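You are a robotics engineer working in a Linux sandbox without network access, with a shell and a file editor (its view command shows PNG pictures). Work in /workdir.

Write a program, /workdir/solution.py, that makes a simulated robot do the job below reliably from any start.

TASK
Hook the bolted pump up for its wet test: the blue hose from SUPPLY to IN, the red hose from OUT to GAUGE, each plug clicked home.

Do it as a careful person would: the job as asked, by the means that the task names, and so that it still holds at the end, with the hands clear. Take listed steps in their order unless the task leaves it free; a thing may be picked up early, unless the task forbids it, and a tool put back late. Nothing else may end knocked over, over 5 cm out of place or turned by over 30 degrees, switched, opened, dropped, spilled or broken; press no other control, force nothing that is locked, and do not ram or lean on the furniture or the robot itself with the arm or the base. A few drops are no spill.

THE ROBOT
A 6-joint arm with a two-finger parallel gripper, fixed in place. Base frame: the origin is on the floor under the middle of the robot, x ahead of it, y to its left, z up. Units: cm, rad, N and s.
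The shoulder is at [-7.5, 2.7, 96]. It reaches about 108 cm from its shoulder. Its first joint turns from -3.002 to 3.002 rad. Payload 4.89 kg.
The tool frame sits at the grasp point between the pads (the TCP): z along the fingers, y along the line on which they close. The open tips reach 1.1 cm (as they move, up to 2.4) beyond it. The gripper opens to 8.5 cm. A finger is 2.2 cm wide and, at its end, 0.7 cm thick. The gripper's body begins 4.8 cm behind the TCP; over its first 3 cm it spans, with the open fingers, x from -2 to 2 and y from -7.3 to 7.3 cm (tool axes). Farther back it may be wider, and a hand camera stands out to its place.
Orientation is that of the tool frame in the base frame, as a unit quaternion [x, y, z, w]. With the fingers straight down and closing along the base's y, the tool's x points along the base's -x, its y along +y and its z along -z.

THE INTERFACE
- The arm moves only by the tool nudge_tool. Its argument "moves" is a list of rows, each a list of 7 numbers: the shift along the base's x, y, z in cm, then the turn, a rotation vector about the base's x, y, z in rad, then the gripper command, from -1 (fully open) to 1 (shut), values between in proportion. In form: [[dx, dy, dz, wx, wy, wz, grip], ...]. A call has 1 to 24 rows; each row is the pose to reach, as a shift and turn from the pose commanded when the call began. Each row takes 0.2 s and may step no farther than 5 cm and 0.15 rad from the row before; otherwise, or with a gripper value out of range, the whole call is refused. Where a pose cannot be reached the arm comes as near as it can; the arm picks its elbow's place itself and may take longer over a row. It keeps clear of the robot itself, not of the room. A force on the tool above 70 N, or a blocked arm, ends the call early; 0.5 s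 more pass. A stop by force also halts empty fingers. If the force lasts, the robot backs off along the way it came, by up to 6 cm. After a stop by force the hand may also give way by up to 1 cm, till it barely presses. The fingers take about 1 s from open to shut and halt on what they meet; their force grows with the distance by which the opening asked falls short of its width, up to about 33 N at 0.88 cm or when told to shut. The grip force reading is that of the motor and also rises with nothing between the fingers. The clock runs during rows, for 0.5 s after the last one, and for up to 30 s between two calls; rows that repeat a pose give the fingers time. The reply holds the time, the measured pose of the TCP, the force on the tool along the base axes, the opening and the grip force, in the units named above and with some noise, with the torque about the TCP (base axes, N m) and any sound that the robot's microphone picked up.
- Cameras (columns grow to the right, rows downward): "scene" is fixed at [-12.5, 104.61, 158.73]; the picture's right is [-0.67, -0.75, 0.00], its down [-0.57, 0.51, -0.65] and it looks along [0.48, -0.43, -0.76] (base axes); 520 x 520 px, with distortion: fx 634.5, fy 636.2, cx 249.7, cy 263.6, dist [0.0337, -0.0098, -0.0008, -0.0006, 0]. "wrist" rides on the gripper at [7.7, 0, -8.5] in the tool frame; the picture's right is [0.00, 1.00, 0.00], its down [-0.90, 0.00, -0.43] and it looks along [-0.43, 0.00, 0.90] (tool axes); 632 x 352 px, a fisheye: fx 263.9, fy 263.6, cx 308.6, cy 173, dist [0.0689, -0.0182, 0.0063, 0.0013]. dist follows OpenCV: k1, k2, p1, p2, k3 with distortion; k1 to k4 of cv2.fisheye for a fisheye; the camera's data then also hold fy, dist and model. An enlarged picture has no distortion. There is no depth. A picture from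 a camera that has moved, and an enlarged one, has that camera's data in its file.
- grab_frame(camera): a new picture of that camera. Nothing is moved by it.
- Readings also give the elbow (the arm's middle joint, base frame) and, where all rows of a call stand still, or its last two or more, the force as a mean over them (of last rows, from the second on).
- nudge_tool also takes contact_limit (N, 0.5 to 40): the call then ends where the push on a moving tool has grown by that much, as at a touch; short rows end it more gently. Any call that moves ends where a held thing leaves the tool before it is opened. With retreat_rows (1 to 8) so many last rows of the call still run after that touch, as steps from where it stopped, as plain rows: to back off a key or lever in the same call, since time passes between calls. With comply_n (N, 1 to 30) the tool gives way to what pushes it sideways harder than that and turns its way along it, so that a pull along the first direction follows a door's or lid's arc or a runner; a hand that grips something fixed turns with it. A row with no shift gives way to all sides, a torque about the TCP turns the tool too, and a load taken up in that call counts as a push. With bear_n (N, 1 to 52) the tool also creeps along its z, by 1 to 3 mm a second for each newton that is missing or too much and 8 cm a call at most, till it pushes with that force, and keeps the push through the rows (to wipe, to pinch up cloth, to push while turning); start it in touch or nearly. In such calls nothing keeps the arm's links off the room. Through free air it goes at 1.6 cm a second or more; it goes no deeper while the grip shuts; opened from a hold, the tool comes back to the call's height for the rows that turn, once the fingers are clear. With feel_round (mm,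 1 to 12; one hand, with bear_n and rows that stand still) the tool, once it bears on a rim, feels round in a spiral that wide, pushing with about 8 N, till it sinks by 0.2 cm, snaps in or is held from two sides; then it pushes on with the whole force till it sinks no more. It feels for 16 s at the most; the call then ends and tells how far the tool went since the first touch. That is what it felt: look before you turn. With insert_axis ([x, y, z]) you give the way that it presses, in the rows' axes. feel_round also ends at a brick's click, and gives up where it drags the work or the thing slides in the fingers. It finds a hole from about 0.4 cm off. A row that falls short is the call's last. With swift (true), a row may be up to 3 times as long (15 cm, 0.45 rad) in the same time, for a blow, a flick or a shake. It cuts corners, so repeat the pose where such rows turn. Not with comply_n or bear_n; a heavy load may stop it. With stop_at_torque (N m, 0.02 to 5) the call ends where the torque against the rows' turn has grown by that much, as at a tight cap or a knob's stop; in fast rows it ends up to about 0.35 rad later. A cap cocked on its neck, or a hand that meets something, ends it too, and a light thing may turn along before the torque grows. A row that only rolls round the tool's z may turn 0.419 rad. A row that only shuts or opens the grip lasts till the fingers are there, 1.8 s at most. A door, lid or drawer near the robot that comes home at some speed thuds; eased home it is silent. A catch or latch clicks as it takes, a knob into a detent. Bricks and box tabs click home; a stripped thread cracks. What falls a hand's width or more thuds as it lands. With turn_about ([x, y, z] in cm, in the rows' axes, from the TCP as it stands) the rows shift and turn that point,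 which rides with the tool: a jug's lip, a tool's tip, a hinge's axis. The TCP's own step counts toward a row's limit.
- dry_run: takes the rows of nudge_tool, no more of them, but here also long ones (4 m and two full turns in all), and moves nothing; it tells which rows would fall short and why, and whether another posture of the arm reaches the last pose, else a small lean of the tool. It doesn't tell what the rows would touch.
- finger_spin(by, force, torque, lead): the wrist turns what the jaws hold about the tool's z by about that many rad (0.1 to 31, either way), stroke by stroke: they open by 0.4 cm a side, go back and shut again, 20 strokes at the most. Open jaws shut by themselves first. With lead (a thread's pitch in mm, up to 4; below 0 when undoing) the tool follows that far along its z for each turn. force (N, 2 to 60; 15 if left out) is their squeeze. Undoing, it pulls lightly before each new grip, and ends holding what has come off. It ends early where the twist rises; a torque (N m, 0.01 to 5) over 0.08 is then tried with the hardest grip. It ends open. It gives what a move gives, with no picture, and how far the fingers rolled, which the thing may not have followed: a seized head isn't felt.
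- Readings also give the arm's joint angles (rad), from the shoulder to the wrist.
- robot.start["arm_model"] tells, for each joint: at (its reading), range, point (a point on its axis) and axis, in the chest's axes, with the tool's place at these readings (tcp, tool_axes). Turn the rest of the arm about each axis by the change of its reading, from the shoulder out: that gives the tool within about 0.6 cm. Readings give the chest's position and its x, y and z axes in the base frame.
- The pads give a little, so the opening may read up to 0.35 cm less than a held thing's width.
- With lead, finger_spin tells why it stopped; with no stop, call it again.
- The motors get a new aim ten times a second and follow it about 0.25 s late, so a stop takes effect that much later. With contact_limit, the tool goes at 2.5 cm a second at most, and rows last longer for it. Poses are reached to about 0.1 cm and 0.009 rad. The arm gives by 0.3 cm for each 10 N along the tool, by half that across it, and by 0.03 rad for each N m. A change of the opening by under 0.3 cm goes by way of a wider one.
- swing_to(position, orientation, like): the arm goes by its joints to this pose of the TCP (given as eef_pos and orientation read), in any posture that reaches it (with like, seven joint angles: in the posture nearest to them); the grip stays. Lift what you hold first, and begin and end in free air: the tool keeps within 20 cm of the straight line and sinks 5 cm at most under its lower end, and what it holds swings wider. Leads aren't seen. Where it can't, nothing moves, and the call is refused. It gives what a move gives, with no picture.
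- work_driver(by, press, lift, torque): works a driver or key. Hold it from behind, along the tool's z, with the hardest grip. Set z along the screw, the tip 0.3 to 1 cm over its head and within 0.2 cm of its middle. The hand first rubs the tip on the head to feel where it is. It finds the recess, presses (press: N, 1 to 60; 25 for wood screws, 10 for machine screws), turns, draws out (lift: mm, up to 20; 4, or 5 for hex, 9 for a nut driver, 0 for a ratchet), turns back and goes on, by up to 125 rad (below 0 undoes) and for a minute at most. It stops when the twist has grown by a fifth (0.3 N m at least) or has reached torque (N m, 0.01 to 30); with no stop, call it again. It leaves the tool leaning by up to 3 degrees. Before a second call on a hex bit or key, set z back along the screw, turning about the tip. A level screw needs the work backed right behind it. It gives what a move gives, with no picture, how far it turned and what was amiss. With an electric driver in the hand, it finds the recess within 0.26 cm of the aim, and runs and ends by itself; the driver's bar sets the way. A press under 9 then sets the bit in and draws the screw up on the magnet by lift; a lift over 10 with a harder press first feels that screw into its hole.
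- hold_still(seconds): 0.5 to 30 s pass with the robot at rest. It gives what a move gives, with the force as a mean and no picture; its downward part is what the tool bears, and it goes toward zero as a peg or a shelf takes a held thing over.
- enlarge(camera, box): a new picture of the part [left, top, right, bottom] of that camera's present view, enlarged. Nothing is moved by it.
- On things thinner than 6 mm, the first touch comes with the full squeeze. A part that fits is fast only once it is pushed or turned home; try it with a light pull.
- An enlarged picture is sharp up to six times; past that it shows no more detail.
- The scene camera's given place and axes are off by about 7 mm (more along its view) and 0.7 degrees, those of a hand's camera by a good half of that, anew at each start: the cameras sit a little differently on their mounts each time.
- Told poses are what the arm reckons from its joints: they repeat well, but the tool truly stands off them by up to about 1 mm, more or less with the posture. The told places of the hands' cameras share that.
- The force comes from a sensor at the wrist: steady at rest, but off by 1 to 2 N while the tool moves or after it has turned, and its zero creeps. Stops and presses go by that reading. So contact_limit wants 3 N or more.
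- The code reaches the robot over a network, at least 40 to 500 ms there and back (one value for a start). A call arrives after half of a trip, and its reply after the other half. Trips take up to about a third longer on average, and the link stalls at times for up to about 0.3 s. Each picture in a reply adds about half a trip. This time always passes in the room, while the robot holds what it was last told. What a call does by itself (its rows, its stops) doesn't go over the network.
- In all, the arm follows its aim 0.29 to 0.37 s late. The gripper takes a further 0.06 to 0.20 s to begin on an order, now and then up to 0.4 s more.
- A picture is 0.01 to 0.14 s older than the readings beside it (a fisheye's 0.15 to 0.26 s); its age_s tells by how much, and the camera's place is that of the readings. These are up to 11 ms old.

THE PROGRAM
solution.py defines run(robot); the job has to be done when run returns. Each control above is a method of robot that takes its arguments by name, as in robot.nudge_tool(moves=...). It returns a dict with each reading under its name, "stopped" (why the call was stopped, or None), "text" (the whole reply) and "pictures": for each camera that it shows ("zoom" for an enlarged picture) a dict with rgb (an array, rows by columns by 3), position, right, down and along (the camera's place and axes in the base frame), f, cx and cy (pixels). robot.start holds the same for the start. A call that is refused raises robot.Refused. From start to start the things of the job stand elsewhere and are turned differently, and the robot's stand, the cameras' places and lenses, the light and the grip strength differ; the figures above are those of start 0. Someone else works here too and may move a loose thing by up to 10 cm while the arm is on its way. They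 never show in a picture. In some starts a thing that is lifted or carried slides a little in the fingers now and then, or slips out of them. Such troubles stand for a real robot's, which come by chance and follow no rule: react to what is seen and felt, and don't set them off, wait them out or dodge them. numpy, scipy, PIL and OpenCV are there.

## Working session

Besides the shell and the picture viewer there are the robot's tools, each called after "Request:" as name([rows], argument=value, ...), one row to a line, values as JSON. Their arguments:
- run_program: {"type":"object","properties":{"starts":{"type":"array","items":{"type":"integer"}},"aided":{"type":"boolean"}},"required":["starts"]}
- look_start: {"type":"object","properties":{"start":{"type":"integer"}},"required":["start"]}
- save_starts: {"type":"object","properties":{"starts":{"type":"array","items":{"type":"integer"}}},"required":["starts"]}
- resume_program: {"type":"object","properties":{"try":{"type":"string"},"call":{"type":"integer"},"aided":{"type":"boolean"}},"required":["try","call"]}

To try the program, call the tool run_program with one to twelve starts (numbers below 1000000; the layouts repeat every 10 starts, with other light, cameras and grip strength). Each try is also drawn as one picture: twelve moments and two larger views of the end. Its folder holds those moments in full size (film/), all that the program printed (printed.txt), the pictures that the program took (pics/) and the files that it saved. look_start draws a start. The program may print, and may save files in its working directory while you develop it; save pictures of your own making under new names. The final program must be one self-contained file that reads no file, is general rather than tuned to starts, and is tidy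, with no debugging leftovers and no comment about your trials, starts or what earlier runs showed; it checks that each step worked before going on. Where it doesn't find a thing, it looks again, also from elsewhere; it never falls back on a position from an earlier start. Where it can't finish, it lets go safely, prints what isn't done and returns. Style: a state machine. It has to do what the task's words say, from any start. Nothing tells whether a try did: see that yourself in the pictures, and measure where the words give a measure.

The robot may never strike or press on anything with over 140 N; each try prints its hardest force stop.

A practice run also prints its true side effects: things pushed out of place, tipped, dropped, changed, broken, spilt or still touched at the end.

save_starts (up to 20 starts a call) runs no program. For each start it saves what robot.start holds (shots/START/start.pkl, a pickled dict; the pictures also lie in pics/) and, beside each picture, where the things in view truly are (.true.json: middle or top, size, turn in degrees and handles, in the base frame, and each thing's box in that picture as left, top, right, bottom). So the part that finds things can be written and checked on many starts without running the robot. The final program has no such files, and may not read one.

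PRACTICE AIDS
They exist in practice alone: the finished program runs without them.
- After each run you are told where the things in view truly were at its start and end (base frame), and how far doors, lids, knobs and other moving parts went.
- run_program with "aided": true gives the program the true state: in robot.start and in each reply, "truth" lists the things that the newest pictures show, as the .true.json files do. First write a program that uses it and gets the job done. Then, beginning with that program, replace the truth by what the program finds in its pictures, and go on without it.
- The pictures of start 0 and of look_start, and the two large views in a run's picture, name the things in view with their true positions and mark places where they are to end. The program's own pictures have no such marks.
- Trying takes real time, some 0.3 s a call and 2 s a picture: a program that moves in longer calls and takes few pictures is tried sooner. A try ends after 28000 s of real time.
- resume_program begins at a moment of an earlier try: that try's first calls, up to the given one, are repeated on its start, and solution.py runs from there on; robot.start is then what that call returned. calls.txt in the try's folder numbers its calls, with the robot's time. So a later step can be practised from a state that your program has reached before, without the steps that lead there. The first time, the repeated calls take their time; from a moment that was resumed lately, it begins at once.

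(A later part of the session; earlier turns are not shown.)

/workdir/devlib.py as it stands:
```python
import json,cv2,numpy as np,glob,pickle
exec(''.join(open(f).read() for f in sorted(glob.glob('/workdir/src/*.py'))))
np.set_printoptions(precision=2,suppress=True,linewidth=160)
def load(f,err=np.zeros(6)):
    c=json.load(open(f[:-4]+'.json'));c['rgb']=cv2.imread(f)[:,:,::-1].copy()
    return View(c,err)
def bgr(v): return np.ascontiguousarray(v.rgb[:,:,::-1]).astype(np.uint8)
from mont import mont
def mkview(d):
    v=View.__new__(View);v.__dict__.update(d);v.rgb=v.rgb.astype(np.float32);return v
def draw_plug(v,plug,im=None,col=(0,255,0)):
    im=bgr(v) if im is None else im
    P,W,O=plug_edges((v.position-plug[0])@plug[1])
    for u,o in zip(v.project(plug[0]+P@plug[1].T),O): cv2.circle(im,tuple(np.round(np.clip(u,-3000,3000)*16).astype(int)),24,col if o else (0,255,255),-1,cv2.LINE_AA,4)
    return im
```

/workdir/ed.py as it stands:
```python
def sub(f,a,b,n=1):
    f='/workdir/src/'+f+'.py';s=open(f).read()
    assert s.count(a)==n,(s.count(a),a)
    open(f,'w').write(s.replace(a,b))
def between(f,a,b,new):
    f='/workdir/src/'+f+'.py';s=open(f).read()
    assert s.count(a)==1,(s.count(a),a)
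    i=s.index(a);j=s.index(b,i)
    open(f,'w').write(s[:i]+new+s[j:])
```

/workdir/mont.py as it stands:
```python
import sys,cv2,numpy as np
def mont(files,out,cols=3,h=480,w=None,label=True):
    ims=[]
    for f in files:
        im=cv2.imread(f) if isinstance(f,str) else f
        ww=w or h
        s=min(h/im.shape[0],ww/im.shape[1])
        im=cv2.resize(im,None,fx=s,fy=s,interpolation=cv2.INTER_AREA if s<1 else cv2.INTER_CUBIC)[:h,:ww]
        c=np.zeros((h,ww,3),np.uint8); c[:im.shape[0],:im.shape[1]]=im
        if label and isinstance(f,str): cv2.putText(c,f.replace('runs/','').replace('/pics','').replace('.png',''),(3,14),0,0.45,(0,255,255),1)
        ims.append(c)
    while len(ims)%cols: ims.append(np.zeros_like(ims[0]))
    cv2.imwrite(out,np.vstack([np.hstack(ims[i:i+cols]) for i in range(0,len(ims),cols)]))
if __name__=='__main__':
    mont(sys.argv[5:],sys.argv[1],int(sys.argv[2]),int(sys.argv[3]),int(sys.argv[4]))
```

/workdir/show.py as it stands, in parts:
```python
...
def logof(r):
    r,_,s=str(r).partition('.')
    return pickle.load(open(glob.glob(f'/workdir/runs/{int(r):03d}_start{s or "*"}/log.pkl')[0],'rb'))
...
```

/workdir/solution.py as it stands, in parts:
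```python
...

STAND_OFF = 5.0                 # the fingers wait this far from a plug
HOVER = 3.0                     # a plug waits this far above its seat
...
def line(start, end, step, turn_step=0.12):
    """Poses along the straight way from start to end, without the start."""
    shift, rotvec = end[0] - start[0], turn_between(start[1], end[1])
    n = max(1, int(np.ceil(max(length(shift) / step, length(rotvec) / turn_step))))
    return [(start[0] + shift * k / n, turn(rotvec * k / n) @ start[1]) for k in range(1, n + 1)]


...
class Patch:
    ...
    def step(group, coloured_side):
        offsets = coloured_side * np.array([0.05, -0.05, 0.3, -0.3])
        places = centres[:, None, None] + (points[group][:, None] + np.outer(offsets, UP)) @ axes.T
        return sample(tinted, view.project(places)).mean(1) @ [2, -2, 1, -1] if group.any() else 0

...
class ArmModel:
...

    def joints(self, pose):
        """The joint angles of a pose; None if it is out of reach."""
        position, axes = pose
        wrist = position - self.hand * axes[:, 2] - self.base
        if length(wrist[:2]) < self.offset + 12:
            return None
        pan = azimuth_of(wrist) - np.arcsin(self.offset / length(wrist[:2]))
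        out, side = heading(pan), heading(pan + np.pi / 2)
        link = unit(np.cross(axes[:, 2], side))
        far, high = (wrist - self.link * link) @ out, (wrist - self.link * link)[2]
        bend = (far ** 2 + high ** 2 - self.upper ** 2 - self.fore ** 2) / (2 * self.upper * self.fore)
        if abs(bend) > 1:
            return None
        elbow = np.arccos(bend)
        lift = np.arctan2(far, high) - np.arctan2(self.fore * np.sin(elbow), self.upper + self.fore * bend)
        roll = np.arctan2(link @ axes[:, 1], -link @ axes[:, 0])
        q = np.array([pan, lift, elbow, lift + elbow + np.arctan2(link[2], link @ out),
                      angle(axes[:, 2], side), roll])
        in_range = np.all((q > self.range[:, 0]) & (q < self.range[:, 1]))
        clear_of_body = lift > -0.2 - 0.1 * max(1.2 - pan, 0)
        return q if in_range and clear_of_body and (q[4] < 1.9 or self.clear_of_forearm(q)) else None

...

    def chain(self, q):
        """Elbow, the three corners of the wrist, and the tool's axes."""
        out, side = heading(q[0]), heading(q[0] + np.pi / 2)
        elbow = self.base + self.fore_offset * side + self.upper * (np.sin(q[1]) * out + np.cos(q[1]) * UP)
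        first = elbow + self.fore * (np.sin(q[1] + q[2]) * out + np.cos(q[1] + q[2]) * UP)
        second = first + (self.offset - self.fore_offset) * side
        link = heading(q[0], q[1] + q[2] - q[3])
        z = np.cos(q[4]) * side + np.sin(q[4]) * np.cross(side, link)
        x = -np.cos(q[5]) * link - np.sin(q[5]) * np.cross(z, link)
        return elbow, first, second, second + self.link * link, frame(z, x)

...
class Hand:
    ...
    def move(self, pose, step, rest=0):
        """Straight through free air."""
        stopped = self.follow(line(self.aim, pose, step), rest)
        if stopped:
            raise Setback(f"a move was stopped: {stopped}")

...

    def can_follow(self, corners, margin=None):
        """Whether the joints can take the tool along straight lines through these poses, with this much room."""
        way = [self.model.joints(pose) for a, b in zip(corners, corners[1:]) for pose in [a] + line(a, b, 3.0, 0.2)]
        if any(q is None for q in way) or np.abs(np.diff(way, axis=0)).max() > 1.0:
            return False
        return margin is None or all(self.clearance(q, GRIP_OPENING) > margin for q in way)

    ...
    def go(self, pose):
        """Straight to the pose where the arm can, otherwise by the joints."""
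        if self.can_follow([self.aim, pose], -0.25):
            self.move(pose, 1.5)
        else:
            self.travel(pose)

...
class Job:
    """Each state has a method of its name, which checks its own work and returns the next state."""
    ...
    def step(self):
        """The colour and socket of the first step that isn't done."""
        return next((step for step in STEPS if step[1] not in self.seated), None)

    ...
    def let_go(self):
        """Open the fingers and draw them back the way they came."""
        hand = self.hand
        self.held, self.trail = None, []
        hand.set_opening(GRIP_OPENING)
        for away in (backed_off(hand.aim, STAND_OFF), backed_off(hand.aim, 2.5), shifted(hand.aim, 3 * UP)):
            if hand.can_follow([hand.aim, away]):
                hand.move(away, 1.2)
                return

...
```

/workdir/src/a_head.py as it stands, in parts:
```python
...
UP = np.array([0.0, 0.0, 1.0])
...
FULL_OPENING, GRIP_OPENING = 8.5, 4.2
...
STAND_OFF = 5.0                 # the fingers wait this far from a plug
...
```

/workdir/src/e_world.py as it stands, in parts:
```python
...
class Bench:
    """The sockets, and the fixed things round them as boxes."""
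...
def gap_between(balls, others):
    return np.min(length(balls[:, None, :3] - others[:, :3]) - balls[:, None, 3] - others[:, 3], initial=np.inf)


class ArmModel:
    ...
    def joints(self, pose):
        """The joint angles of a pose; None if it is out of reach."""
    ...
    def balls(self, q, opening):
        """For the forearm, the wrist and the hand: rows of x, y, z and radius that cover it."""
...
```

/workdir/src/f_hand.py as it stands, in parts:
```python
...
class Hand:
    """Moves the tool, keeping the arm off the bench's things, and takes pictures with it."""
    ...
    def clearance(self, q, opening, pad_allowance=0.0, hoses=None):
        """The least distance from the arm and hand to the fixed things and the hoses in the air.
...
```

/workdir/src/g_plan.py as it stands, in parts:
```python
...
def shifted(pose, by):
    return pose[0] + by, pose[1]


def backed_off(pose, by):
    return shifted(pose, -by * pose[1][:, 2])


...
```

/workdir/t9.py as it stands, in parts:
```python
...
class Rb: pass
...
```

```bash
cd /workdir; cut -c1-200 runs/045_start11/dev.txt | grep -v follow; echo; cut -c1-200 runs/045_start18/dev.txt | grep -v "follow None None"
```

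```text
[  0.0] survey ('blue', 'SUPPLY')
[ 12.5] calibrate ('blue', 'SUPPLY')
    mount [ 0.06 -0.2  -0.47] [0.05 0.02 0.01] [40.96 29.64 84.75] [40.94 37.29 84.74] [40.93 54.12 84.73] [40.95 67.92 84.63] [40.92 84.74 84.69] [40.78 92.24 84.9 ]
[ 51.5] find ('blue', 'SUPPLY')
    find#0 2 [27.37 40.57 74.64][-0.6   0.8   0.06] [33.99 45.19 74.64][-0.53  0.85 -0.08]
[ 60.2] inspect ('blue', 'SUPPLY')
    fit#1 [27.39 40.6  74.7 ] [-0.58  0.81  0.  ] d [0.02 0.03 0.06] shares [0.92 0.98]
    plan cost 0.11 lean 50 tool [-0.37  0.53 -0.76] az 60 1.0 None cpu 2.9
[ 68.2] grip ('blue', 'SUPPLY')
    fit#2 [27.38 40.6  74.71] [-0.58  0.81  0.01] d [-0.01 -0.    0.01] shares [0.91 0.98 0.91]
    held [-0.18 -0.    2.4 ] [0.77 0.   0.64] w 1.81
[ 81.9] carry ('blue', 'SUPPLY')
[ 93.5] align ('blue', 'SUPPLY')
    held#3 [-0.09  0.05  2.42] lean 50.7 share 0.90 w 1.81
    held#4 [-0.07 -0.07  2.43] lean 51.2 share 0.90 w 1.81
[ 99.2] enter ('blue', 'SUPPLY')
[105.4] push ('blue', 'SUPPLY')
[108.0] tug ('blue', 'SUPPLY')
[112.5] release ('blue', 'SUPPLY')
[116.5] find ('blue', 'IN')
    find#5 2 [40.88 37.13 86.1 ][-0.02 -0.   -1.  ] [44.2  44.1  76.75][-0.06 -0.34 -0.94]
[123.1] inspect ('blue', 'IN')
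    fit#6 [44.26 44.28 76.63] [-0.08 -0.35 -0.93] d [ 0.05  0.19 -0.11] shares [0.96 0.88]
    plan cost 2.47 lean 60 tool [ 0.84 -0.28 -0.46] az 30 -1.0 None cpu 9.4
[134.2] grip ('blue', 'IN')
    fit#7 [44.35 44.25 76.56] [-0.09 -0.35 -0.93] d [ 0.09 -0.03 -0.07] shares [0.96 0.93 1.  ]
    held [ 0.25 -0.    2.3 ] [ 0.87 -0.01  0.5 ] w 1.89
[148.3] carry ('blue', 'IN')
    travel by joints with the plug
CARRY: no clear way leads there
[148.3] recover ('blue', 'IN')
[152.7] find ('blue', 'IN')
    find#8 2 [40.92 37.2  86.1 ][-0.01 -0.   -1.  ] [44.05 44.23 76.76][ 0.08 -0.35 -0.93]
[158.6] inspect ('blue', 'IN')
    fit#9 [44.04 44.29 76.58] [ 0.05 -0.36 -0.93] d [-0.01  0.06 -0.18] shares [0.98 0.85]
    plan cost 2.49 lean 45 tool [ 0.79 -0.28 -0.55] az -10 -1.0 None cpu 11.3
[171.0] grip ('blue', 'IN')
    fit#10 [44.04 44.27 76.58] [ 0.06 -0.36 -0.93] d [ 0.   -0.02 -0.01] shares [1.   0.85 0.79]
    held [ 0.15 -0.    2.2 ] [ 0.71 -0.01  0.7 ] w 1.85
[186.6] carry ('blue', 'IN')
[192.7] align ('blue', 'IN')
    held#11 [-0.11 -0.01  2.57] lean 48.8 share 0.91 w 1.6
    held#12 [-0.13  0.01  2.55] lean 47.4 share 1.00 w 1.6
[197.8] enter ('blue', 'IN')
[204.2] push ('blue', 'IN')
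[206.8] tug ('blue', 'IN')
[211.4] release ('blue', 'IN')
[215.1] find ('red', 'OUT')
    find#13 2 [22.61 62.63 74.65][ 0.39 -0.92 -0.03] [29.92 65.79 74.73][ 0.39 -0.92 -0.01]
[223.1] inspect ('red', 'OUT')
    fit#14 [29.99 65.84 74.67] [ 0.39 -0.92  0.  ] d [ 0.07  0.06 -0.06] shares [1.   0.95]
    plan cost 0.40 lean 55 tool [ 0.23 -0.53 -0.82] az 40 1.0 None cpu 4.7
[234.3] grip ('red', 'OUT')
    fit#15 [29.98 65.77 74.75] [ 0.4  -0.92  0.  ] d [-0.   -0.07  0.08] shares [0.98 0.95 1.  ]
    held [-0.05  0.    2.31] [ 0.82 -0.    0.57] w 1.81
[246.6] carry ('red', 'OUT')
[257.4] align ('red', 'OUT')
    held#16 [-0.03  0.02  2.32] lean 55.6 share 0.97 w 1.81
    held#17 [0.01 0.02 2.32] lean 55.9 share 1.00 w 1.81
[263.2] enter ('red', 'OUT')
[270.1] push ('red', 'OUT')
[272.8] tug ('red', 'OUT')
[277.5] release ('red', 'OUT')
[281.2] find ('red', 'GAUGE')
    find#18 2 [37.32 74.19 76.8 ][ 0.16 -0.25 -0.95] [40.81 67.78 86.06][-0.04 -0.01 -1.  ]
[287.2] inspect ('red', 'GAUGE')
    fit#19 [37.35 74.32 76.6 ] [ 0.16 -0.23 -0.96] d [ 0.03  0.13 -0.21] shares [1.   0.96]
    plan cost 0.24 lean 50 tool [ 0.74  0.28 -0.61] az 5 -1.0 None cpu 4.3
[302.0] grip ('red', 'GAUGE')
    fit#20 [37.37 74.3  76.59] [ 0.16 -0.24 -0.96] d [ 0.02 -0.02 -0.01] shares [1.   0.98 0.98]
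    held [ 0.14 -0.    2.07] [0.76 0.   0.65] w 1.81
[315.9] carry ('red', 'GAUGE')
[322.0] align ('red', 'GAUGE')
    held#21 [0.11 0.   2.08] lean 49.6 share 0.97 w 1.81
    held#22 [ 0.09 -0.03  2.09] lean 50.1 share 0.90 w 1.81
[327.8] enter ('red', 'GAUGE')
[334.5] push ('red', 'GAUGE')
[338.8] tug ('red', 'GAUGE')
[343.5] release ('red', 'GAUGE')
[347.2] verify None
    fit#23 [41.13 84.73 85.97] [-0.02 -0.   -1.  ] d [ 0.21 -0.01 -0.02] shares [0.97]
    fit#24 [41.05 67.89 86.  ] [-0.02  0.   -1.  ] d [ 0.11 -0.03  0.07] shares [0.97]
    fit#25 [41.09 54.19 85.98] [ 0.01 -0.02 -1.  ] d [ 0.16  0.07 -0.04] shares [0.94]
    fit#26 [41.09 37.32 85.98] [-0.02  0.   -1.  ] d [ 0.15  0.03 -0.06] shares [0.97]
blue plug in SUPPLY: clicked home
blue plug in IN: clicked home
red plug in OUT: clicked home
red plug in GAUGE: clicked home

[  0.0] survey ('blue', 'SUPPLY')
[ 11.2] calibrate ('blue', 'SUPPLY')
    mount [ 0.21 -0.18  0.35] [-0.07  0.08  0.03] [55.79 29.73 85.15] [55.94 37.3  84.81] [55.98 54.12 84.78] [56.01 67.9  84.7 ] [56.   84.72 84.76] [56.07 92.53 84.5 ]
[ 48.7] find ('blue', 'SUPPLY')
    find#0 2 [49.38 39.37 74.71][-0.1   0.99 -0.01] [41.42 38.51 74.71][-0.12  0.99  0.01]
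[ 57.5] inspect ('blue', 'SUPPLY')
    fit#1 [41.41 38.57 74.72] [-0.11  0.99 -0.  ] d [-0.01  0.06  0.01] shares [0.75 0.98]
    plan cost 0.12 lean 50 tool [-0.06  0.64 -0.77] az 55 1.0 None cpu 3.4
[ 66.0] grip ('blue', 'SUPPLY')
    fit#2 [41.4  38.58 74.73] [-0.11  0.99  0.  ] d [-0.    0.01  0.01] shares [0.75 0.98 0.98]
    held [-0.2   0.    2.41] [0.77 0.01 0.64] w 1.81
[ 80.7] carry ('blue', 'SUPPLY')
[ 92.4] align ('blue', 'SUPPLY')
    held#3 [-0.18  0.12  2.37] lean 53.0 share 1.00 w 1.81
    held#4 [-0.18  0.09  2.4 ] lean 53.3 share 1.00 w 1.81
[ 97.9] enter ('blue', 'SUPPLY')
[104.0] push ('blue', 'SUPPLY')
    follow None snap F [-1.54  0.91 11.4 ] w 1.81 h -0.03
[106.7] tug ('blue', 'SUPPLY')
[111.1] release ('blue', 'SUPPLY')
[115.5] find ('blue', 'IN')
    find#5 2 [55.94 37.26 86.15][ 0.01  0.   -1.  ] [51.92 43.28 76.78][ 0.24 -0.22 -0.95]
[121.8] inspect ('blue', 'IN')
    fit#6 [51.92 43.43 76.67] [ 0.24 -0.18 -0.95] d [ 0.    0.15 -0.11] shares [0.96 0.98]
    plan cost 0.33 lean 45 tool [ 0.69  0.34 -0.63] az -10 -1.0 None cpu 3.4
[135.7] grip ('blue', 'IN')
    fit#7 [51.92 43.43 76.65] [ 0.24 -0.18 -0.95] d [ 0.   -0.   -0.01] shares [0.96 0.98 0.94]
    held [0.07 0.   1.99] [0.71 0.   0.71] w 1.81
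[146.2] carry ('blue', 'IN')
CARRY: the fingers hold no plug: they are 0.61 cm apart
[149.6] recover ('blue', 'IN')
    follow row 7: the force on the tool changed by as None F [ 1.8 -2.2 10.4] w 0.65 h -6.84
[159.2] find ('blue', 'IN')
    find#8 2 [55.91 37.28 86.15][-0.02 -0.   -1.  ] [50.12 43.42 76.75][ 0.    0.28 -0.96]
[165.5] inspect ('blue', 'IN')
    fit#9 [50.09 43.51 76.62] [-0.04  0.3  -0.95] d [-0.03  0.09 -0.13] shares [1.   0.96]
    plan cost 1.11 lean 45 tool [ 0.6   0.56 -0.57] az -25 -1.0 None cpu 6.5
[180.2] grip ('blue', 'IN')
    fit#10 [50.07 43.52 76.63] [-0.04  0.3  -0.95] d [-0.01  0.01  0.01] shares [1.   0.96 1.  ]
    held [ 0.09 -0.    2.08] [ 0.71 -0.    0.71] w 1.56
[193.0] carry ('blue', 'IN')
[199.2] align ('blue', 'IN')
    held#11 [0.1  0.02 2.1 ] lean 45.7 share 1.00 w 1.56
    held#12 [0.1  0.04 2.12] lean 46.1 share 1.00 w 1.56
[204.3] enter ('blue', 'IN')
[210.9] push ('blue', 'IN')
    follow None snap F [-0.3  -2.16 11.89] w 1.56 h 0.04
[213.5] tug ('blue', 'IN')
[217.9] release ('blue', 'IN')
[222.2] find ('red', 'OUT')
    find#13 2 [47.97 75.53 74.73][ 0.51 -0.86 -0.01] [41.02 71.54 74.71][ 0.5  -0.87 -0.  ]
[230.2] inspect ('red', 'OUT')
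    fit#14 [41.   71.61 74.74] [ 0.5  -0.87  0.  ] d [-0.02  0.08  0.02] shares [0.89 1.  ]
    plan cost 0.98 lean 90 tool [ 0.01  0.   -1.  ] az None None [38.46 63.7  76.62] cpu 8.3
[240.9] grip ('red', 'OUT')
    fit#15 [41.   71.61 74.74] [ 0.5  -0.87  0.01] d [-0. -0. -0.] shares [0.89 1.   0.98]
    held [ 0.09 -0.    1.8 ] [ 1.   -0.01  0.  ] w 1.81
[254.8] relay ('red', 'OUT')
[264.1] find ('red', 'OUT')
    find#16 2 [38.49 63.58 74.71][ 0.43 -0.9  -0.01] [48.76 74.87 74.71][ 0.84 -0.54  0.01]
[270.0] inspect ('red', 'OUT')
    fit#17 [48.74 74.93 74.74] [ 0.84 -0.54  0.  ] d [-0.03  0.06  0.03] shares [0.96 0.86]
    plan cost 0.20 lean 55 tool [ 0.49 -0.31 -0.82] az 50 1.0 None cpu 4.1
[280.1] grip ('red', 'OUT')
    fit#18 [48.73 74.93 74.75] [ 0.84 -0.54  0.  ] d [-0.    0.    0.01] shares [1.  0.9 1. ]
    held [-0.02 -0.    2.33] [ 0.82 -0.    0.57] w 1.81
[292.7] carry ('red', 'OUT')
[303.8] align ('red', 'OUT')
    held#19 [0.07 0.06 2.42] lean 55.9 share 1.00 w 1.81
    held#20 [0.08 0.07 2.41] lean 55.8 share 1.00 w 1.81
[309.5] enter ('red', 'OUT')
[316.4] push ('red', 'OUT')
    follow None snap F [-2.47 -0.36 11.75] w 1.81 h 0.06
[319.0] tug ('red', 'OUT')
[323.6] release ('red', 'OUT')
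[327.7] find ('red', 'GAUGE')
    find#21 2 [55.92 67.88 86.09][-0.04 -0.01 -1.  ] [52.74 74.   76.75][ 0.29 -0.21 -0.93]
[333.7] inspect ('red', 'GAUGE')
    fit#22 [52.76 74.1  76.61] [ 0.29 -0.18 -0.94] d [ 0.02  0.1  -0.14] shares [0.98 0.98]
    plan cost 1.25 lean 45 tool [ 0.68  0.41 -0.61] az 5 -1.0 None cpu 4.3
[348.4] grip ('red', 'GAUGE')
    fit#23 [52.76 74.11 76.62] [ 0.29 -0.18 -0.94] d [-0.    0.    0.01] shares [0.98 0.98 0.98]
    held [0.12 0.   2.1 ] [ 0.71 -0.    0.71] w 1.81
[360.3] carry ('red', 'GAUGE')
CARRY: the fingers hold no plug: they are 0.36 cm apart
[366.3] recover ('red', 'GAUGE')
[379.0] find ('red', 'GAUGE')
    find#24 2 [48.67 70.23 76.74][ 0.16 -0.33 -0.93] [55.94 67.83 86.1 ][-0.06 -0.02 -1.  ]
[385.4] inspect ('red', 'GAUGE')
    fit#25 [48.66 70.29 76.62] [ 0.15 -0.32 -0.94] d [-0.01  0.07 -0.13] shares [1. 1.]
    plan cost 0.09 lean 50 tool [ 0.45  0.45 -0.77] az 0 -1.0 None cpu 4.1
[399.0] grip ('red', 'GAUGE')
    fit#26 [48.65 70.3  76.61] [ 0.16 -0.32 -0.93] d [-0.02  0.01 -0.01] shares [1. 1. 1.]
    held [ 0.18 -0.    2.  ] [0.77 0.   0.64] w 1.56
[409.9] carry ('red', 'GAUGE')
[416.6] align ('red', 'GAUGE')
    held#27 [0.23 0.09 1.98] lean 50.9 share 1.00 w 1.56
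    held#28 [0.21 0.05 1.95] lean 51.0 share 1.00 w 1.56
[421.6] enter ('red', 'GAUGE')
[427.9] push ('red', 'GAUGE')
    follow None snap F [-1.79 -1.74 12.74] w 1.56 h 0.07
[432.2] tug ('red', 'GAUGE')
[436.8] release ('red', 'GAUGE')
[440.5] verify None
    fit#29 [56.15 84.73 86.  ] [-0.02  0.   -1.  ] d [ 0.15  0.01 -0.06] shares [1.]
    fit#30 [56.05 67.89 86.08] [-0.03 -0.   -1.  ] d [ 0.04 -0.    0.08] shares [0.97]
    fit#31 [56.08 54.14 86.12] [ 0.01  0.01 -1.  ] d [0.11 0.02 0.04] shares [0.97]
    fit#32 [56.1  37.34 86.03] [-0.02 -0.01 -1.  ] d [ 0.16  0.04 -0.08] shares [1.]
blue plug in SUPPLY: clicked home
blue plug in IN: clicked home
red plug in OUT: clicked home
red plug in GAUGE: clicked home
```

```bash
cd /workdir && for s in 10 11 12 13 14 15 16 17 18 19; do echo "== $s"; grep -A1 -E "\] find \('(blue', 'SUPPLY|red', 'OUT)" runs/045_start$s/dev.txt | grep 'find#' | cut -c1-130; grep "plan cost" runs/045_start$s/dev.txt | awk '{printf "%s ", $3}'; echo; done; cat show.py t9.py | head -80
```

```text
== 10
    find#0 2 [23.04 57.6  74.73][ 0.04  1.   -0.01] [31.05 57.2  74.73][ 0.05  1.   -0.02]
    find#10 2 [31.28 78.66 74.74][ 0.19 -0.98 -0.01] [23.44 77.18 74.73][ 0.18 -0.98 -0.04]
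    find#13 2 [32.15 75.67 74.73][ 0.87 -0.49  0.04]
0.09 0.24 1.36 0.47 0.30 
== 11
    find#0 2 [27.37 40.57 74.64][-0.6   0.8   0.06] [33.99 45.19 74.64][-0.53  0.85 -0.08]
    find#13 2 [22.61 62.63 74.65][ 0.39 -0.92 -0.03] [29.92 65.79 74.73][ 0.39 -0.92 -0.01]
0.11 2.47 2.49 0.40 0.24 
== 12
    find#0 2 [30.81 47.34 74.85][-0.37  0.93 -0.01] [38.25 50.39 74.85][-0.39  0.92  0.03]
    find#10 2 [28.89 81.02 74.85][-0.37 -0.93 -0.03] [36.37 78.09 74.85][-0.36 -0.93 -0.04]
    find#13 2 [37.39 71.02 74.85][ 0.75 -0.66  0.05]
0.08 0.31 1.20 0.40 0.65 
== 13
    find#0 2 [23.05 56.53 74.77][-0.46  0.89 -0.01] [30.21 60.19 74.77][-0.46  0.89  0.01]
    find#10 2 [22.27 71.87 74.77][-0.32 -0.95 -0.05] [29.87 69.34 74.77][-0.31 -0.95 -0.03]
0.07 0.04 1.24 0.11 
== 14
    find#0 2 [26.88 43.44 74.69][-0.02  1.   -0.01] [34.83 43.63 74.8 ][-0.04  1.    0.04]
    find#10 2 [23.56 67.43 74.69][-0.11 -0.99 -0.04] [31.48 66.56 74.74][-0.1  -0.99 -0.03]
0.12 1.16 1.02 0.04 0.17 
== 15
    find#0 2 [35.55 56.67 74.75][ 0.48  0.88 -0.01] [28.48 60.5  74.75][ 0.47  0.88 -0.02]
    find#10 2 [26.2  77.76 74.75][ 0.09 -1.   -0.02] [34.19 78.5  74.75][ 0.09 -1.   -0.01]
    find#13 2 [37.13 75.31 74.75][ 0.83 -0.56  0.05]
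0.10 0.48 1.20 0.39 0.43 
== 16
    find#0 2 [31.31 57.95 74.83][-0.17  0.99 -0.01] [39.28 59.25 74.83][-0.15  0.99 -0.02]
    find#10 2 [36.3  79.46 74.83][ 0.38 -0.93 -0.01] [43.72 82.47 74.83][ 0.38 -0.93  0.  ]
    find#13 2 [33.36 59.54 74.83][ 0.4  -0.92 -0.01] [45.14 80.8  74.83][0.99 0.09 0.05]
0.12 0.03 1.08 0.27 0.26 
== 17
    find#0 2 [43.96 39.37 74.75][-0.14  0.99 -0.03] [36.25 37.13 74.75][-0.16  0.99 -0.04]
    find#10 2 [41.48 82.08 74.75][ 0.4  -0.92 -0.  ] [34.11 78.93 74.75][ 0.4  -0.92 -0.01]
    find#13 2 [33.33 58.92 74.75][ 0.41 -0.91  0.03] [44.24 79.58 74.75][1.   0.06 0.04]
0.11 0.32 1.07 0.27 0.04 
== 18
    find#0 2 [49.38 39.37 74.71][-0.1   0.99 -0.01] [41.42 38.51 74.71][-0.12  0.99  0.01]
    find#13 2 [47.97 75.53 74.73][ 0.51 -0.86 -0.01] [41.02 71.54 74.71][ 0.5  -0.87 -0.  ]
    find#16 2 [38.49 63.58 74.71][ 0.43 -0.9  -0.01] [48.76 74.87 74.71][ 0.84 -0.54  0.01]
0.12 0.33 1.11 0.98 0.20 1.25 0.09 
== 19
    find#0 2 [26.97 46.27 74.72][-0.01  1.   -0.01] [34.97 46.28 74.72][-0.01  1.    0.  ]
    find#10 2 [35.55 73.69 74.72][ 0.09 -1.   -0.  ] [27.6  73.02 74.72][ 0.09 -1.    0.  ]
    find#13 2 [36.7  72.5  74.72][ 0.63 -0.77 -0.01] [28.12 65.11 74.72][ 0.42 -0.91 -0.02]
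0.08 0.19 1.07 0.31 0.04 
from devlib import *
import sys
def logof(r):
    r,_,s=str(r).partition('.')
    return pickle.load(open(glob.glob(f'/workdir/runs/{int(r):03d}_start{s or "*"}/log.pkl')[0],'rb'))
if __name__=='__main__':
    ims=[]
    for a in sys.argv[1:]:
        r,ks=a.split(':');S,e,L=logof(r)
        for k in ks.split(','):
            E=L[int(k)]
            for d in E[1]:
                v=mkview(d);im=bgr(v)
                if E[0]=='fit': draw_plug(v,E[3],im,(255,0,255));draw_plug(v,E[4],im)
                else:
                    for p in E[3]: draw_plug(v,p,im)
                cv2.putText(im,f'{r}:{k}',(5,20),0,.7,(255,255,255),2);ims.append(im)
    mont(ims,'v/m.png',min(len(ims),3 if len(ims) in(3,5,6,9) else 4),480,480)
from devlib import *
import time,sys
class Rb: pass
def setup(s,col):
    rb=Rb();rb.start=pickle.load(open(f'shots/{s}/start.pkl','rb'));h=Hand(rb)
    x,y={0:(41,64.1),1:(41,54.1),2:(46,59.1),3:(41,59.1),4:(41,54.1),5:(46,64.1),6:(51,54.1),7:(51,54.1),8:(56,54.1),9:(46,54.1)}[s%10]
    h.bench=B=Bench({n:np.array([x,y+d,84.85]) for n,d in zip(SOCKET_NAMES,(-24.4,-16.8,0,13.77,30.6,38.2))})
    T=json.load(open(f'shots/{s}/pics/000_scene.true.json'))['things']
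    H=[t for t in T if t['name']==col+' test hose'][0];P=[]
    for t in T:
        if t['name']==col+' hose plug':
            c=np.array(t['centre']);k=min(np.array(H['corners']),key=lambda k:length(k-c));a=unit((c-k)*[1,1,0]);P.append((c-.2*a,frame(a,UP)))
    h.hoses={'blue':hose_balls(seat_of(B.sockets['SUPPLY']),seat_of(B.sockets['IN']))} if col=='red' else {}
    return h,B,P
if __name__=='__main__':
    for s in range(10):
        for col in ('blue','red'):
            h,B,P=setup(s,col);print(s,col,h.model.base,[(p[0]-B.middle,round(np.degrees(azimuth_of(p[1][:,2])))) for p in P])
    h,B,P=setup(6,'red')
    for p in P:
        print(p[0],p[1][:,2])
        for lean in [30,40,50,60,70,80,90,100,110,120,130,-60,-70,-80,-90,-100,-110,-120]:
            print(lean,[(round(float(np.degrees(np.arcsin(o[0][1][2,1])))),o[1],round(float(o[2]),1)) for o in grips(h,p,np.radians(lean))])
```

```bash
cd /workdir && cat devlib.py && cat > t30.py <<'E'
from show import *
from t9 import Rb
S,e,L=logof('45.11')
rb=Rb();rb.start=pickle.load(open('shots/11/start.pkl','rb'));h=Hand(rb);h.bench=B=Bench(S)
so=L[7][5];plug=L[7][4];seen=L[7][3]
grip=shifted(backed_off(so,-STAND_OFF),plug[0]-seen[0])
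for p in (backed_off(so,-STAND_OFF),grip,shifted(grip,1.5*UP),shifted(grip,3*UP),shifted(backed_off(so,-STAND_OFF),4*UP)):
    q=h.model.joints(p);print(p[0],q,h.clearance(q,GRIP_OPENING))
print(h.model.range)
E
python t30.py
```

```text
import json,cv2,numpy as np,glob,pickle
exec(''.join(open(f).read() for f in sorted(glob.glob('/workdir/src/*.py'))))
np.set_printoptions(precision=2,suppress=True,linewidth=160)
def load(f,err=np.zeros(6)):
    c=json.load(open(f[:-4]+'.json'));c['rgb']=cv2.imread(f)[:,:,::-1].copy()
    return View(c,err)
def bgr(v): return np.ascontiguousarray(v.rgb[:,:,::-1]).astype(np.uint8)
from mont import mont
def mkview(d):
    v=View.__new__(View);v.__dict__.update(d);v.rgb=v.rgb.astype(np.float32);return v
def draw_plug(v,plug,im=None,col=(0,255,0)):
    im=bgr(v) if im is None else im
    P,W,O=plug_edges((v.position-plug[0])@plug[1])
    for u,o in zip(v.project(plug[0]+P@plug[1].T),O): cv2.circle(im,tuple(np.round(np.clip(u,-3000,3000)*16).astype(int)),24,col if o else (0,255,255),-1,cv2.LINE_AA,4)
    return im
[42.59 45.06 77.6 ] None -inf
[42.68 45.02 77.53] None -inf
[42.68 45.02 79.03] None -inf
[42.68 45.02 80.53] None -inf
[42.59 45.06 81.6 ] None -inf
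[[-2.8   2.8 ]
 [-1.49  1.78]
 [ 0.3   2.74]
 [-0.98  4.59]
 [ 0.3   2.84]
 [-2.88  2.88]]
```

```bash
cd /workdir && cat >> t30.py <<'E'
h.model.range=h.model.range+[-.3,.3]
cf=h.model.clear_of_forearm
h.model.clear_of_forearm=lambda q:True
for p in (so,backed_off(so,-STAND_OFF),grip,shifted(grip,1.5*UP),shifted(grip,3*UP),shifted(backed_off(so,-STAND_OFF),4*UP)):
    q=h.model.joints(p);print(p[0],q,h.clearance(q,GRIP_OPENING),q is not None and gap_between(*h.model.balls(q,GRIP_OPENING)[::2]))
print(h.model.base)
E
python t30.py; ls shots; grep -n "" runs/045_start11/calls.txt | sed -n 68,80p | cut -c1-200
```

```text
[42.59 45.06 77.6 ] None -inf
[42.68 45.02 77.53] None -inf
[42.68 45.02 79.03] None -inf
[42.68 45.02 80.53] None -inf
[42.59 45.06 81.6 ] None -inf
[[-2.8   2.8 ]
 [-1.49  1.78]
 [ 0.3   2.74]
 [-0.98  4.59]
 [ 0.3   2.84]
 [-2.88  2.88]]
[38.37 46.44 79.9 ] [1.1  0.81 2.01 3.1  2.64 0.39] 1.5137766870720872 1.5137766870720872
[42.59 45.06 77.6 ] [1.02 0.9  1.98 3.3  2.61 0.23] 0.28884356798297406 0.9477850585572694
[42.68 45.02 77.53] [1.02 0.9  1.98 3.31 2.61 0.22] 0.21585435860341703 0.9323279703854461
[42.68 45.02 79.03] [1.02 0.86 1.99 3.28 2.61 0.22] 0.7449490295302508 0.9323279703854461
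[42.68 45.02 80.53] [1.02 0.83 2.   3.25 2.61 0.22] 0.9323279703854412 0.9323279703854408
[42.59 45.06 81.6 ] [1.02 0.8  2.01 3.23 2.61 0.23] 0.9477850585572698 0.9477850585572694
[ 5.98  0.   96.  ]
0
1
10
11
12
13
14
15
16
17
18
19
2
3
4
5
6
7
8
9
68:68 134.2 s nudge_tool
69:69 134.3 s enlarge
70:70 142.1 s nudge_tool
71:71 142.3 s enlarge
72:72 146.2 s nudge_tool
73:73 148.3 s nudge_tool
74:74 149.5 s nudge_tool
75:75 152.7 s nudge_tool
76:76 155.6 s nudge_tool
77:77 155.8 s enlarge
78:78 158.6 s nudge_tool
79:79 158.7 s enlarge
80:80 166.5 s nudge_tool
```

```bash
cd /workdir && cat > e10.py <<'E'
from ed import *
sub('a_head','''STAND_OFF = 5.0  ''','''LEEWAY = 0.03                   # rad by which a way may pass the joint limits that it was planned within
STAND_OFF = 5.0  ''')
sub('e_world','''    def joints(self, pose):
        """The joint angles of a pose; None if it is out of reach."""''','''    def joints(self, pose, leeway=0.0):
        """The joint angles of a pose; None if it is out of reach or too near the robot itself."""''')
between('e_world','''        in_range = np.all((q > self.range[:, 0])''','''    def chain(self, q):''','''        in_range = np.all((q > self.range[:, 0] - leeway) & (q < self.range[:, 1] + leeway))
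        clear_of_body = lift > -0.2 - 0.1 * max(1.2 - pan, 0) - leeway
        return q if in_range and clear_of_body and (q[4] < 1.9 or self.hand_to_forearm(q) > 1 - 10 * leeway) else None

    def hand_to_forearm(self, q):
        forearm, _, hand = self.balls(q, GRIP_OPENING)
        return gap_between(hand, forearm)

''')
between('f_hand','''    def can_follow(self''','''        if any(q is None''','''    def can_follow(self, corners, margin=None, leeway=0.0):
        """Whether the joints can take the tool along straight lines through these poses, with this much room."""
        poses = [pose for a, b in zip(corners, corners[1:]) for pose in [a] + line(a, b, 3.0, 0.2)]
        way = [self.model.joints(pose, leeway) for pose in poses]
''')
sub('f_hand','self.can_follow([self.aim, pose], -0.25)','self.can_follow([self.aim, pose], -0.25, LEEWAY)')
sub('h_job','hand.can_follow([hand.aim, away])','hand.can_follow([hand.aim, away], leeway=LEEWAY)')
E
python e10.py
cat > inj2.py <<'E'
# ---- development: miss the bore once for each plug; and believe once that the plug lies elsewhere
OFF={'SUPPLY':(0.25,0.1),'IN':(-0.1,0.35),'OUT':(-0.45,-0.1),'GAUGE':(0.1,-0.65)}
MOVED={'SUPPLY':(0,-7,0),'OUT':(1.2,0.8,0),'IN':(-0.5,0.5,0),'GAUGE':(-2.5,0,0)}
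_en=Job.enter
def enter(self):
    o=OFF.pop(self.step[1],None)
    if o:
        print('OFFSET',self.step[1],o);self.hand.move(shifted(self.hand.aim,np.array([*o,0])),0.5,rest=2)
    return _en(self)
Job.enter=enter
_gr=Job.grip
def grip(self):
    o=MOVED.pop(self.step[1],None)
    if o:
        o=np.array(o,float);print('MOVED',self.step[1],o)
        self.plugs[0]=shifted(self.plugs[0],o);self.plan=self.plan._replace(plug=shifted(self.plan.plug,o),grip=shifted(self.plan.grip,o))
        for v in self.views: v.position=v.position+o
    return _gr(self)
Job.grip=grip
E
cat src/*.py dev.py inj2.py > solution.py
```

```text
(no output)
```

Request:
run_program(starts=[11,12,16,17], aided=true)

```text
start 11: the program ran to its end; ended at 554 s after 241 calls; force stops 0; side effects: none; picture: runs/046_start11/film.png
truly, at the start (base frame, cm): blue test hose middle [34.0, 33.1, 74.5]; blue hose plug middle [27.3, 40.8, 74.8], turned 48.0 degrees; blue hose plug middle [33.8, 45.5, 74.8], turned 50.0 degrees; red test hose middle [22.1, 74.0, 74.5]; red hose plug middle [22.8, 62.5, 74.8], turned 34.0 degrees; red hose plug middle [30.1, 65.7, 74.8], turned 34.0 degrees; piston middle [37.0, 2.4, 74.8], turned -90.0 degrees; piston middle [37.0, -2.3, 74.8], turned -90.0 degrees
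truly, at the end (base frame, cm): blue test hose middle [43.0, 44.3, 95.7]; blue hose plug middle [41.0, 37.3, 85.9], turned 59.0 degrees; blue hose plug middle [40.9, 54.0, 86.0], turned 7.0 degrees; red test hose middle [41.7, 76.3, 96.3]; red hose plug middle [41.1, 84.7, 85.9], turned 177.0 degrees; red hose plug middle [41.0, 67.9, 85.9], turned -139.0 degrees
MOVED SUPPLY [ 0. -7.  0.]
GRIP: a close picture doesn't show the plug where it was seen before
OFFSET SUPPLY (0.25, 0.1)
MOVED IN [-0.5  0.5  0. ]
GRIP: a close picture doesn't show the plug where it was seen before
OFFSET IN (-0.1, 0.35)
MOVED OUT [1.2 0.8 0. ]
GRIP: a close picture doesn't show the plug where it was seen before
OFFSET OUT (-0.45, -0.1)
PUSH: a move was stopped: the arm fell short
RECOVER: a move was stopped: the arm fell short
MOVED GAUGE [-2.5  0.   0. ]
GRIP: a close picture doesn't show the plug where it was seen before
OFFSET GAUGE (0.1, -0.65)

start 12: the program ran to its end; ended at 519 s after 229 calls; force stops 0; side effects: none; picture: runs/046_start12/film.png
truly, at the start (base frame, cm): blue test hose middle [37.9, 38.7, 74.5]; blue hose plug middle [30.7, 47.5, 74.8], turned 37.0 degrees; blue hose plug middle [38.1, 50.5, 74.8], turned 38.0 degrees; red test hose middle [36.6, 89.4, 74.5]; red hose plug middle [28.8, 80.8, 74.8], turned -12.0 degrees; red hose plug middle [36.3, 77.8, 74.8], turned -12.0 degrees
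truly, at the end (base frame, cm): blue test hose middle [46.7, 50.4, 96.3]; blue hose plug middle [46.0, 42.3, 85.9], turned 59.0 degrees; blue hose plug middle [46.0, 59.1, 85.9], turned -14.0 degrees; red test hose middle [46.5, 81.3, 96.3]; red hose plug middle [46.0, 89.7, 85.9], turned -179.0 degrees; red hose plug middle [46.0, 72.9, 85.9], turned -137.0 degrees
MOVED SUPPLY [ 0. -7.  0.]
GRIP: a close picture doesn't show the plug where it was seen before
OFFSET SUPPLY (0.25, 0.1)
MOVED IN [-0.5  0.5  0. ]
GRIP: a close picture doesn't show the plug where it was seen before
OFFSET IN (-0.1, 0.35)
MOVED OUT [1.2 0.8 0. ]
GRIP: a close picture doesn't show the plug where it was seen before
[310.6] relay ('red', 'OUT')
OFFSET OUT (-0.45, -0.1)
MOVED GAUGE [-2.5  0.   0. ]
GRIP: a close picture doesn't show the plug where it was seen before
OFFSET GAUGE (0.1, -0.65)

start 16: the program ran to its end; ended at 498 s after 232 calls; force stops 0; side effects: none; picture: runs/046_start16/film.png
truly, at the start (base frame, cm): blue test hose middle [37.1, 47.8, 74.5]; blue hose plug middle [31.5, 57.9, 74.8], turned 19.0 degrees; blue hose plug middle [39.4, 59.2, 74.8], turned 20.0 degrees; red test hose middle [36.2, 90.7, 74.5]; red hose plug middle [36.6, 79.1, 74.8], turned 32.0 degrees; red hose plug middle [44.0, 82.1, 74.8], turned 32.0 degrees
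truly, at the end (base frame, cm): blue test hose middle [51.6, 45.9, 96.3]; blue hose plug middle [51.0, 37.3, 85.9], turned 54.0 degrees; blue hose plug middle [51.0, 54.1, 86.0], turned -5.0 degrees; red test hose middle [51.6, 76.3, 96.3]; red hose plug middle [51.0, 84.7, 85.9], turned 171.0 degrees; red hose plug middle [51.0, 67.9, 85.9], turned -128.0 degrees
MOVED SUPPLY [ 0. -7.  0.]
GRIP: a close picture doesn't show the plug where it was seen before
OFFSET SUPPLY (0.25, 0.1)
MOVED IN [-0.5  0.5  0. ]
GRIP: a close picture doesn't show the plug where it was seen before
OFFSET IN (-0.1, 0.35)
MOVED OUT [1.2 0.8 0. ]
GRIP: a close picture doesn't show the plug where it was seen before
[315.1] relay ('red', 'OUT')
OFFSET OUT (-0.45, -0.1)
MOVED GAUGE [-2.5  0.   0. ]
GRIP: a close picture doesn't show the plug where it was seen before
OFFSET GAUGE (0.1, -0.65)

start 17: the program ran to its end; ended at 489 s after 225 calls; force stops 0; side effects: none; picture: runs/046_start17/film.png
truly, at the start (base frame, cm): blue test hose middle [42.1, 27.8, 74.5]; blue hose plug middle [36.3, 37.4, 74.8], turned 11.0 degrees; blue hose plug middle [44.0, 39.6, 74.8], turned 26.0 degrees; red test hose middle [33.6, 90.3, 74.5]; red hose plug middle [34.2, 78.7, 74.8], turned 33.0 degrees; red hose plug middle [41.6, 81.9, 74.8], turned 34.0 degrees
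truly, at the end (base frame, cm): blue test hose middle [51.6, 45.9, 96.3]; blue hose plug middle [51.0, 37.3, 85.9], turned 58.0 degrees; blue hose plug middle [51.0, 54.1, 86.0], turned -3.0 degrees; red test hose middle [51.6, 76.4, 96.3]; red hose plug middle [51.0, 84.6, 85.9], turned -178.0 degrees; red hose plug middle [51.0, 67.9, 85.9], turned -106.0 degrees; piston middle [47.0, -2.3, 74.8], turned -90.0 degrees
MOVED SUPPLY [ 0. -7.  0.]
GRIP: a close picture doesn't show the plug where it was seen before
OFFSET SUPPLY (0.25, 0.1)
MOVED IN [-0.5  0.5  0. ]
GRIP: a close picture doesn't show the plug where it was seen before
OFFSET IN (-0.1, 0.35)
MOVED OUT [1.2 0.8 0. ]
GRIP: a close picture doesn't show the plug where it was seen before
[291.8] relay ('red', 'OUT')
OFFSET OUT (-0.45, -0.1)
MOVED GAUGE [-2.5  0.   0. ]
GRIP: a close picture doesn't show the plug where it was seen before
OFFSET GAUGE (0.1, -0.65)
```

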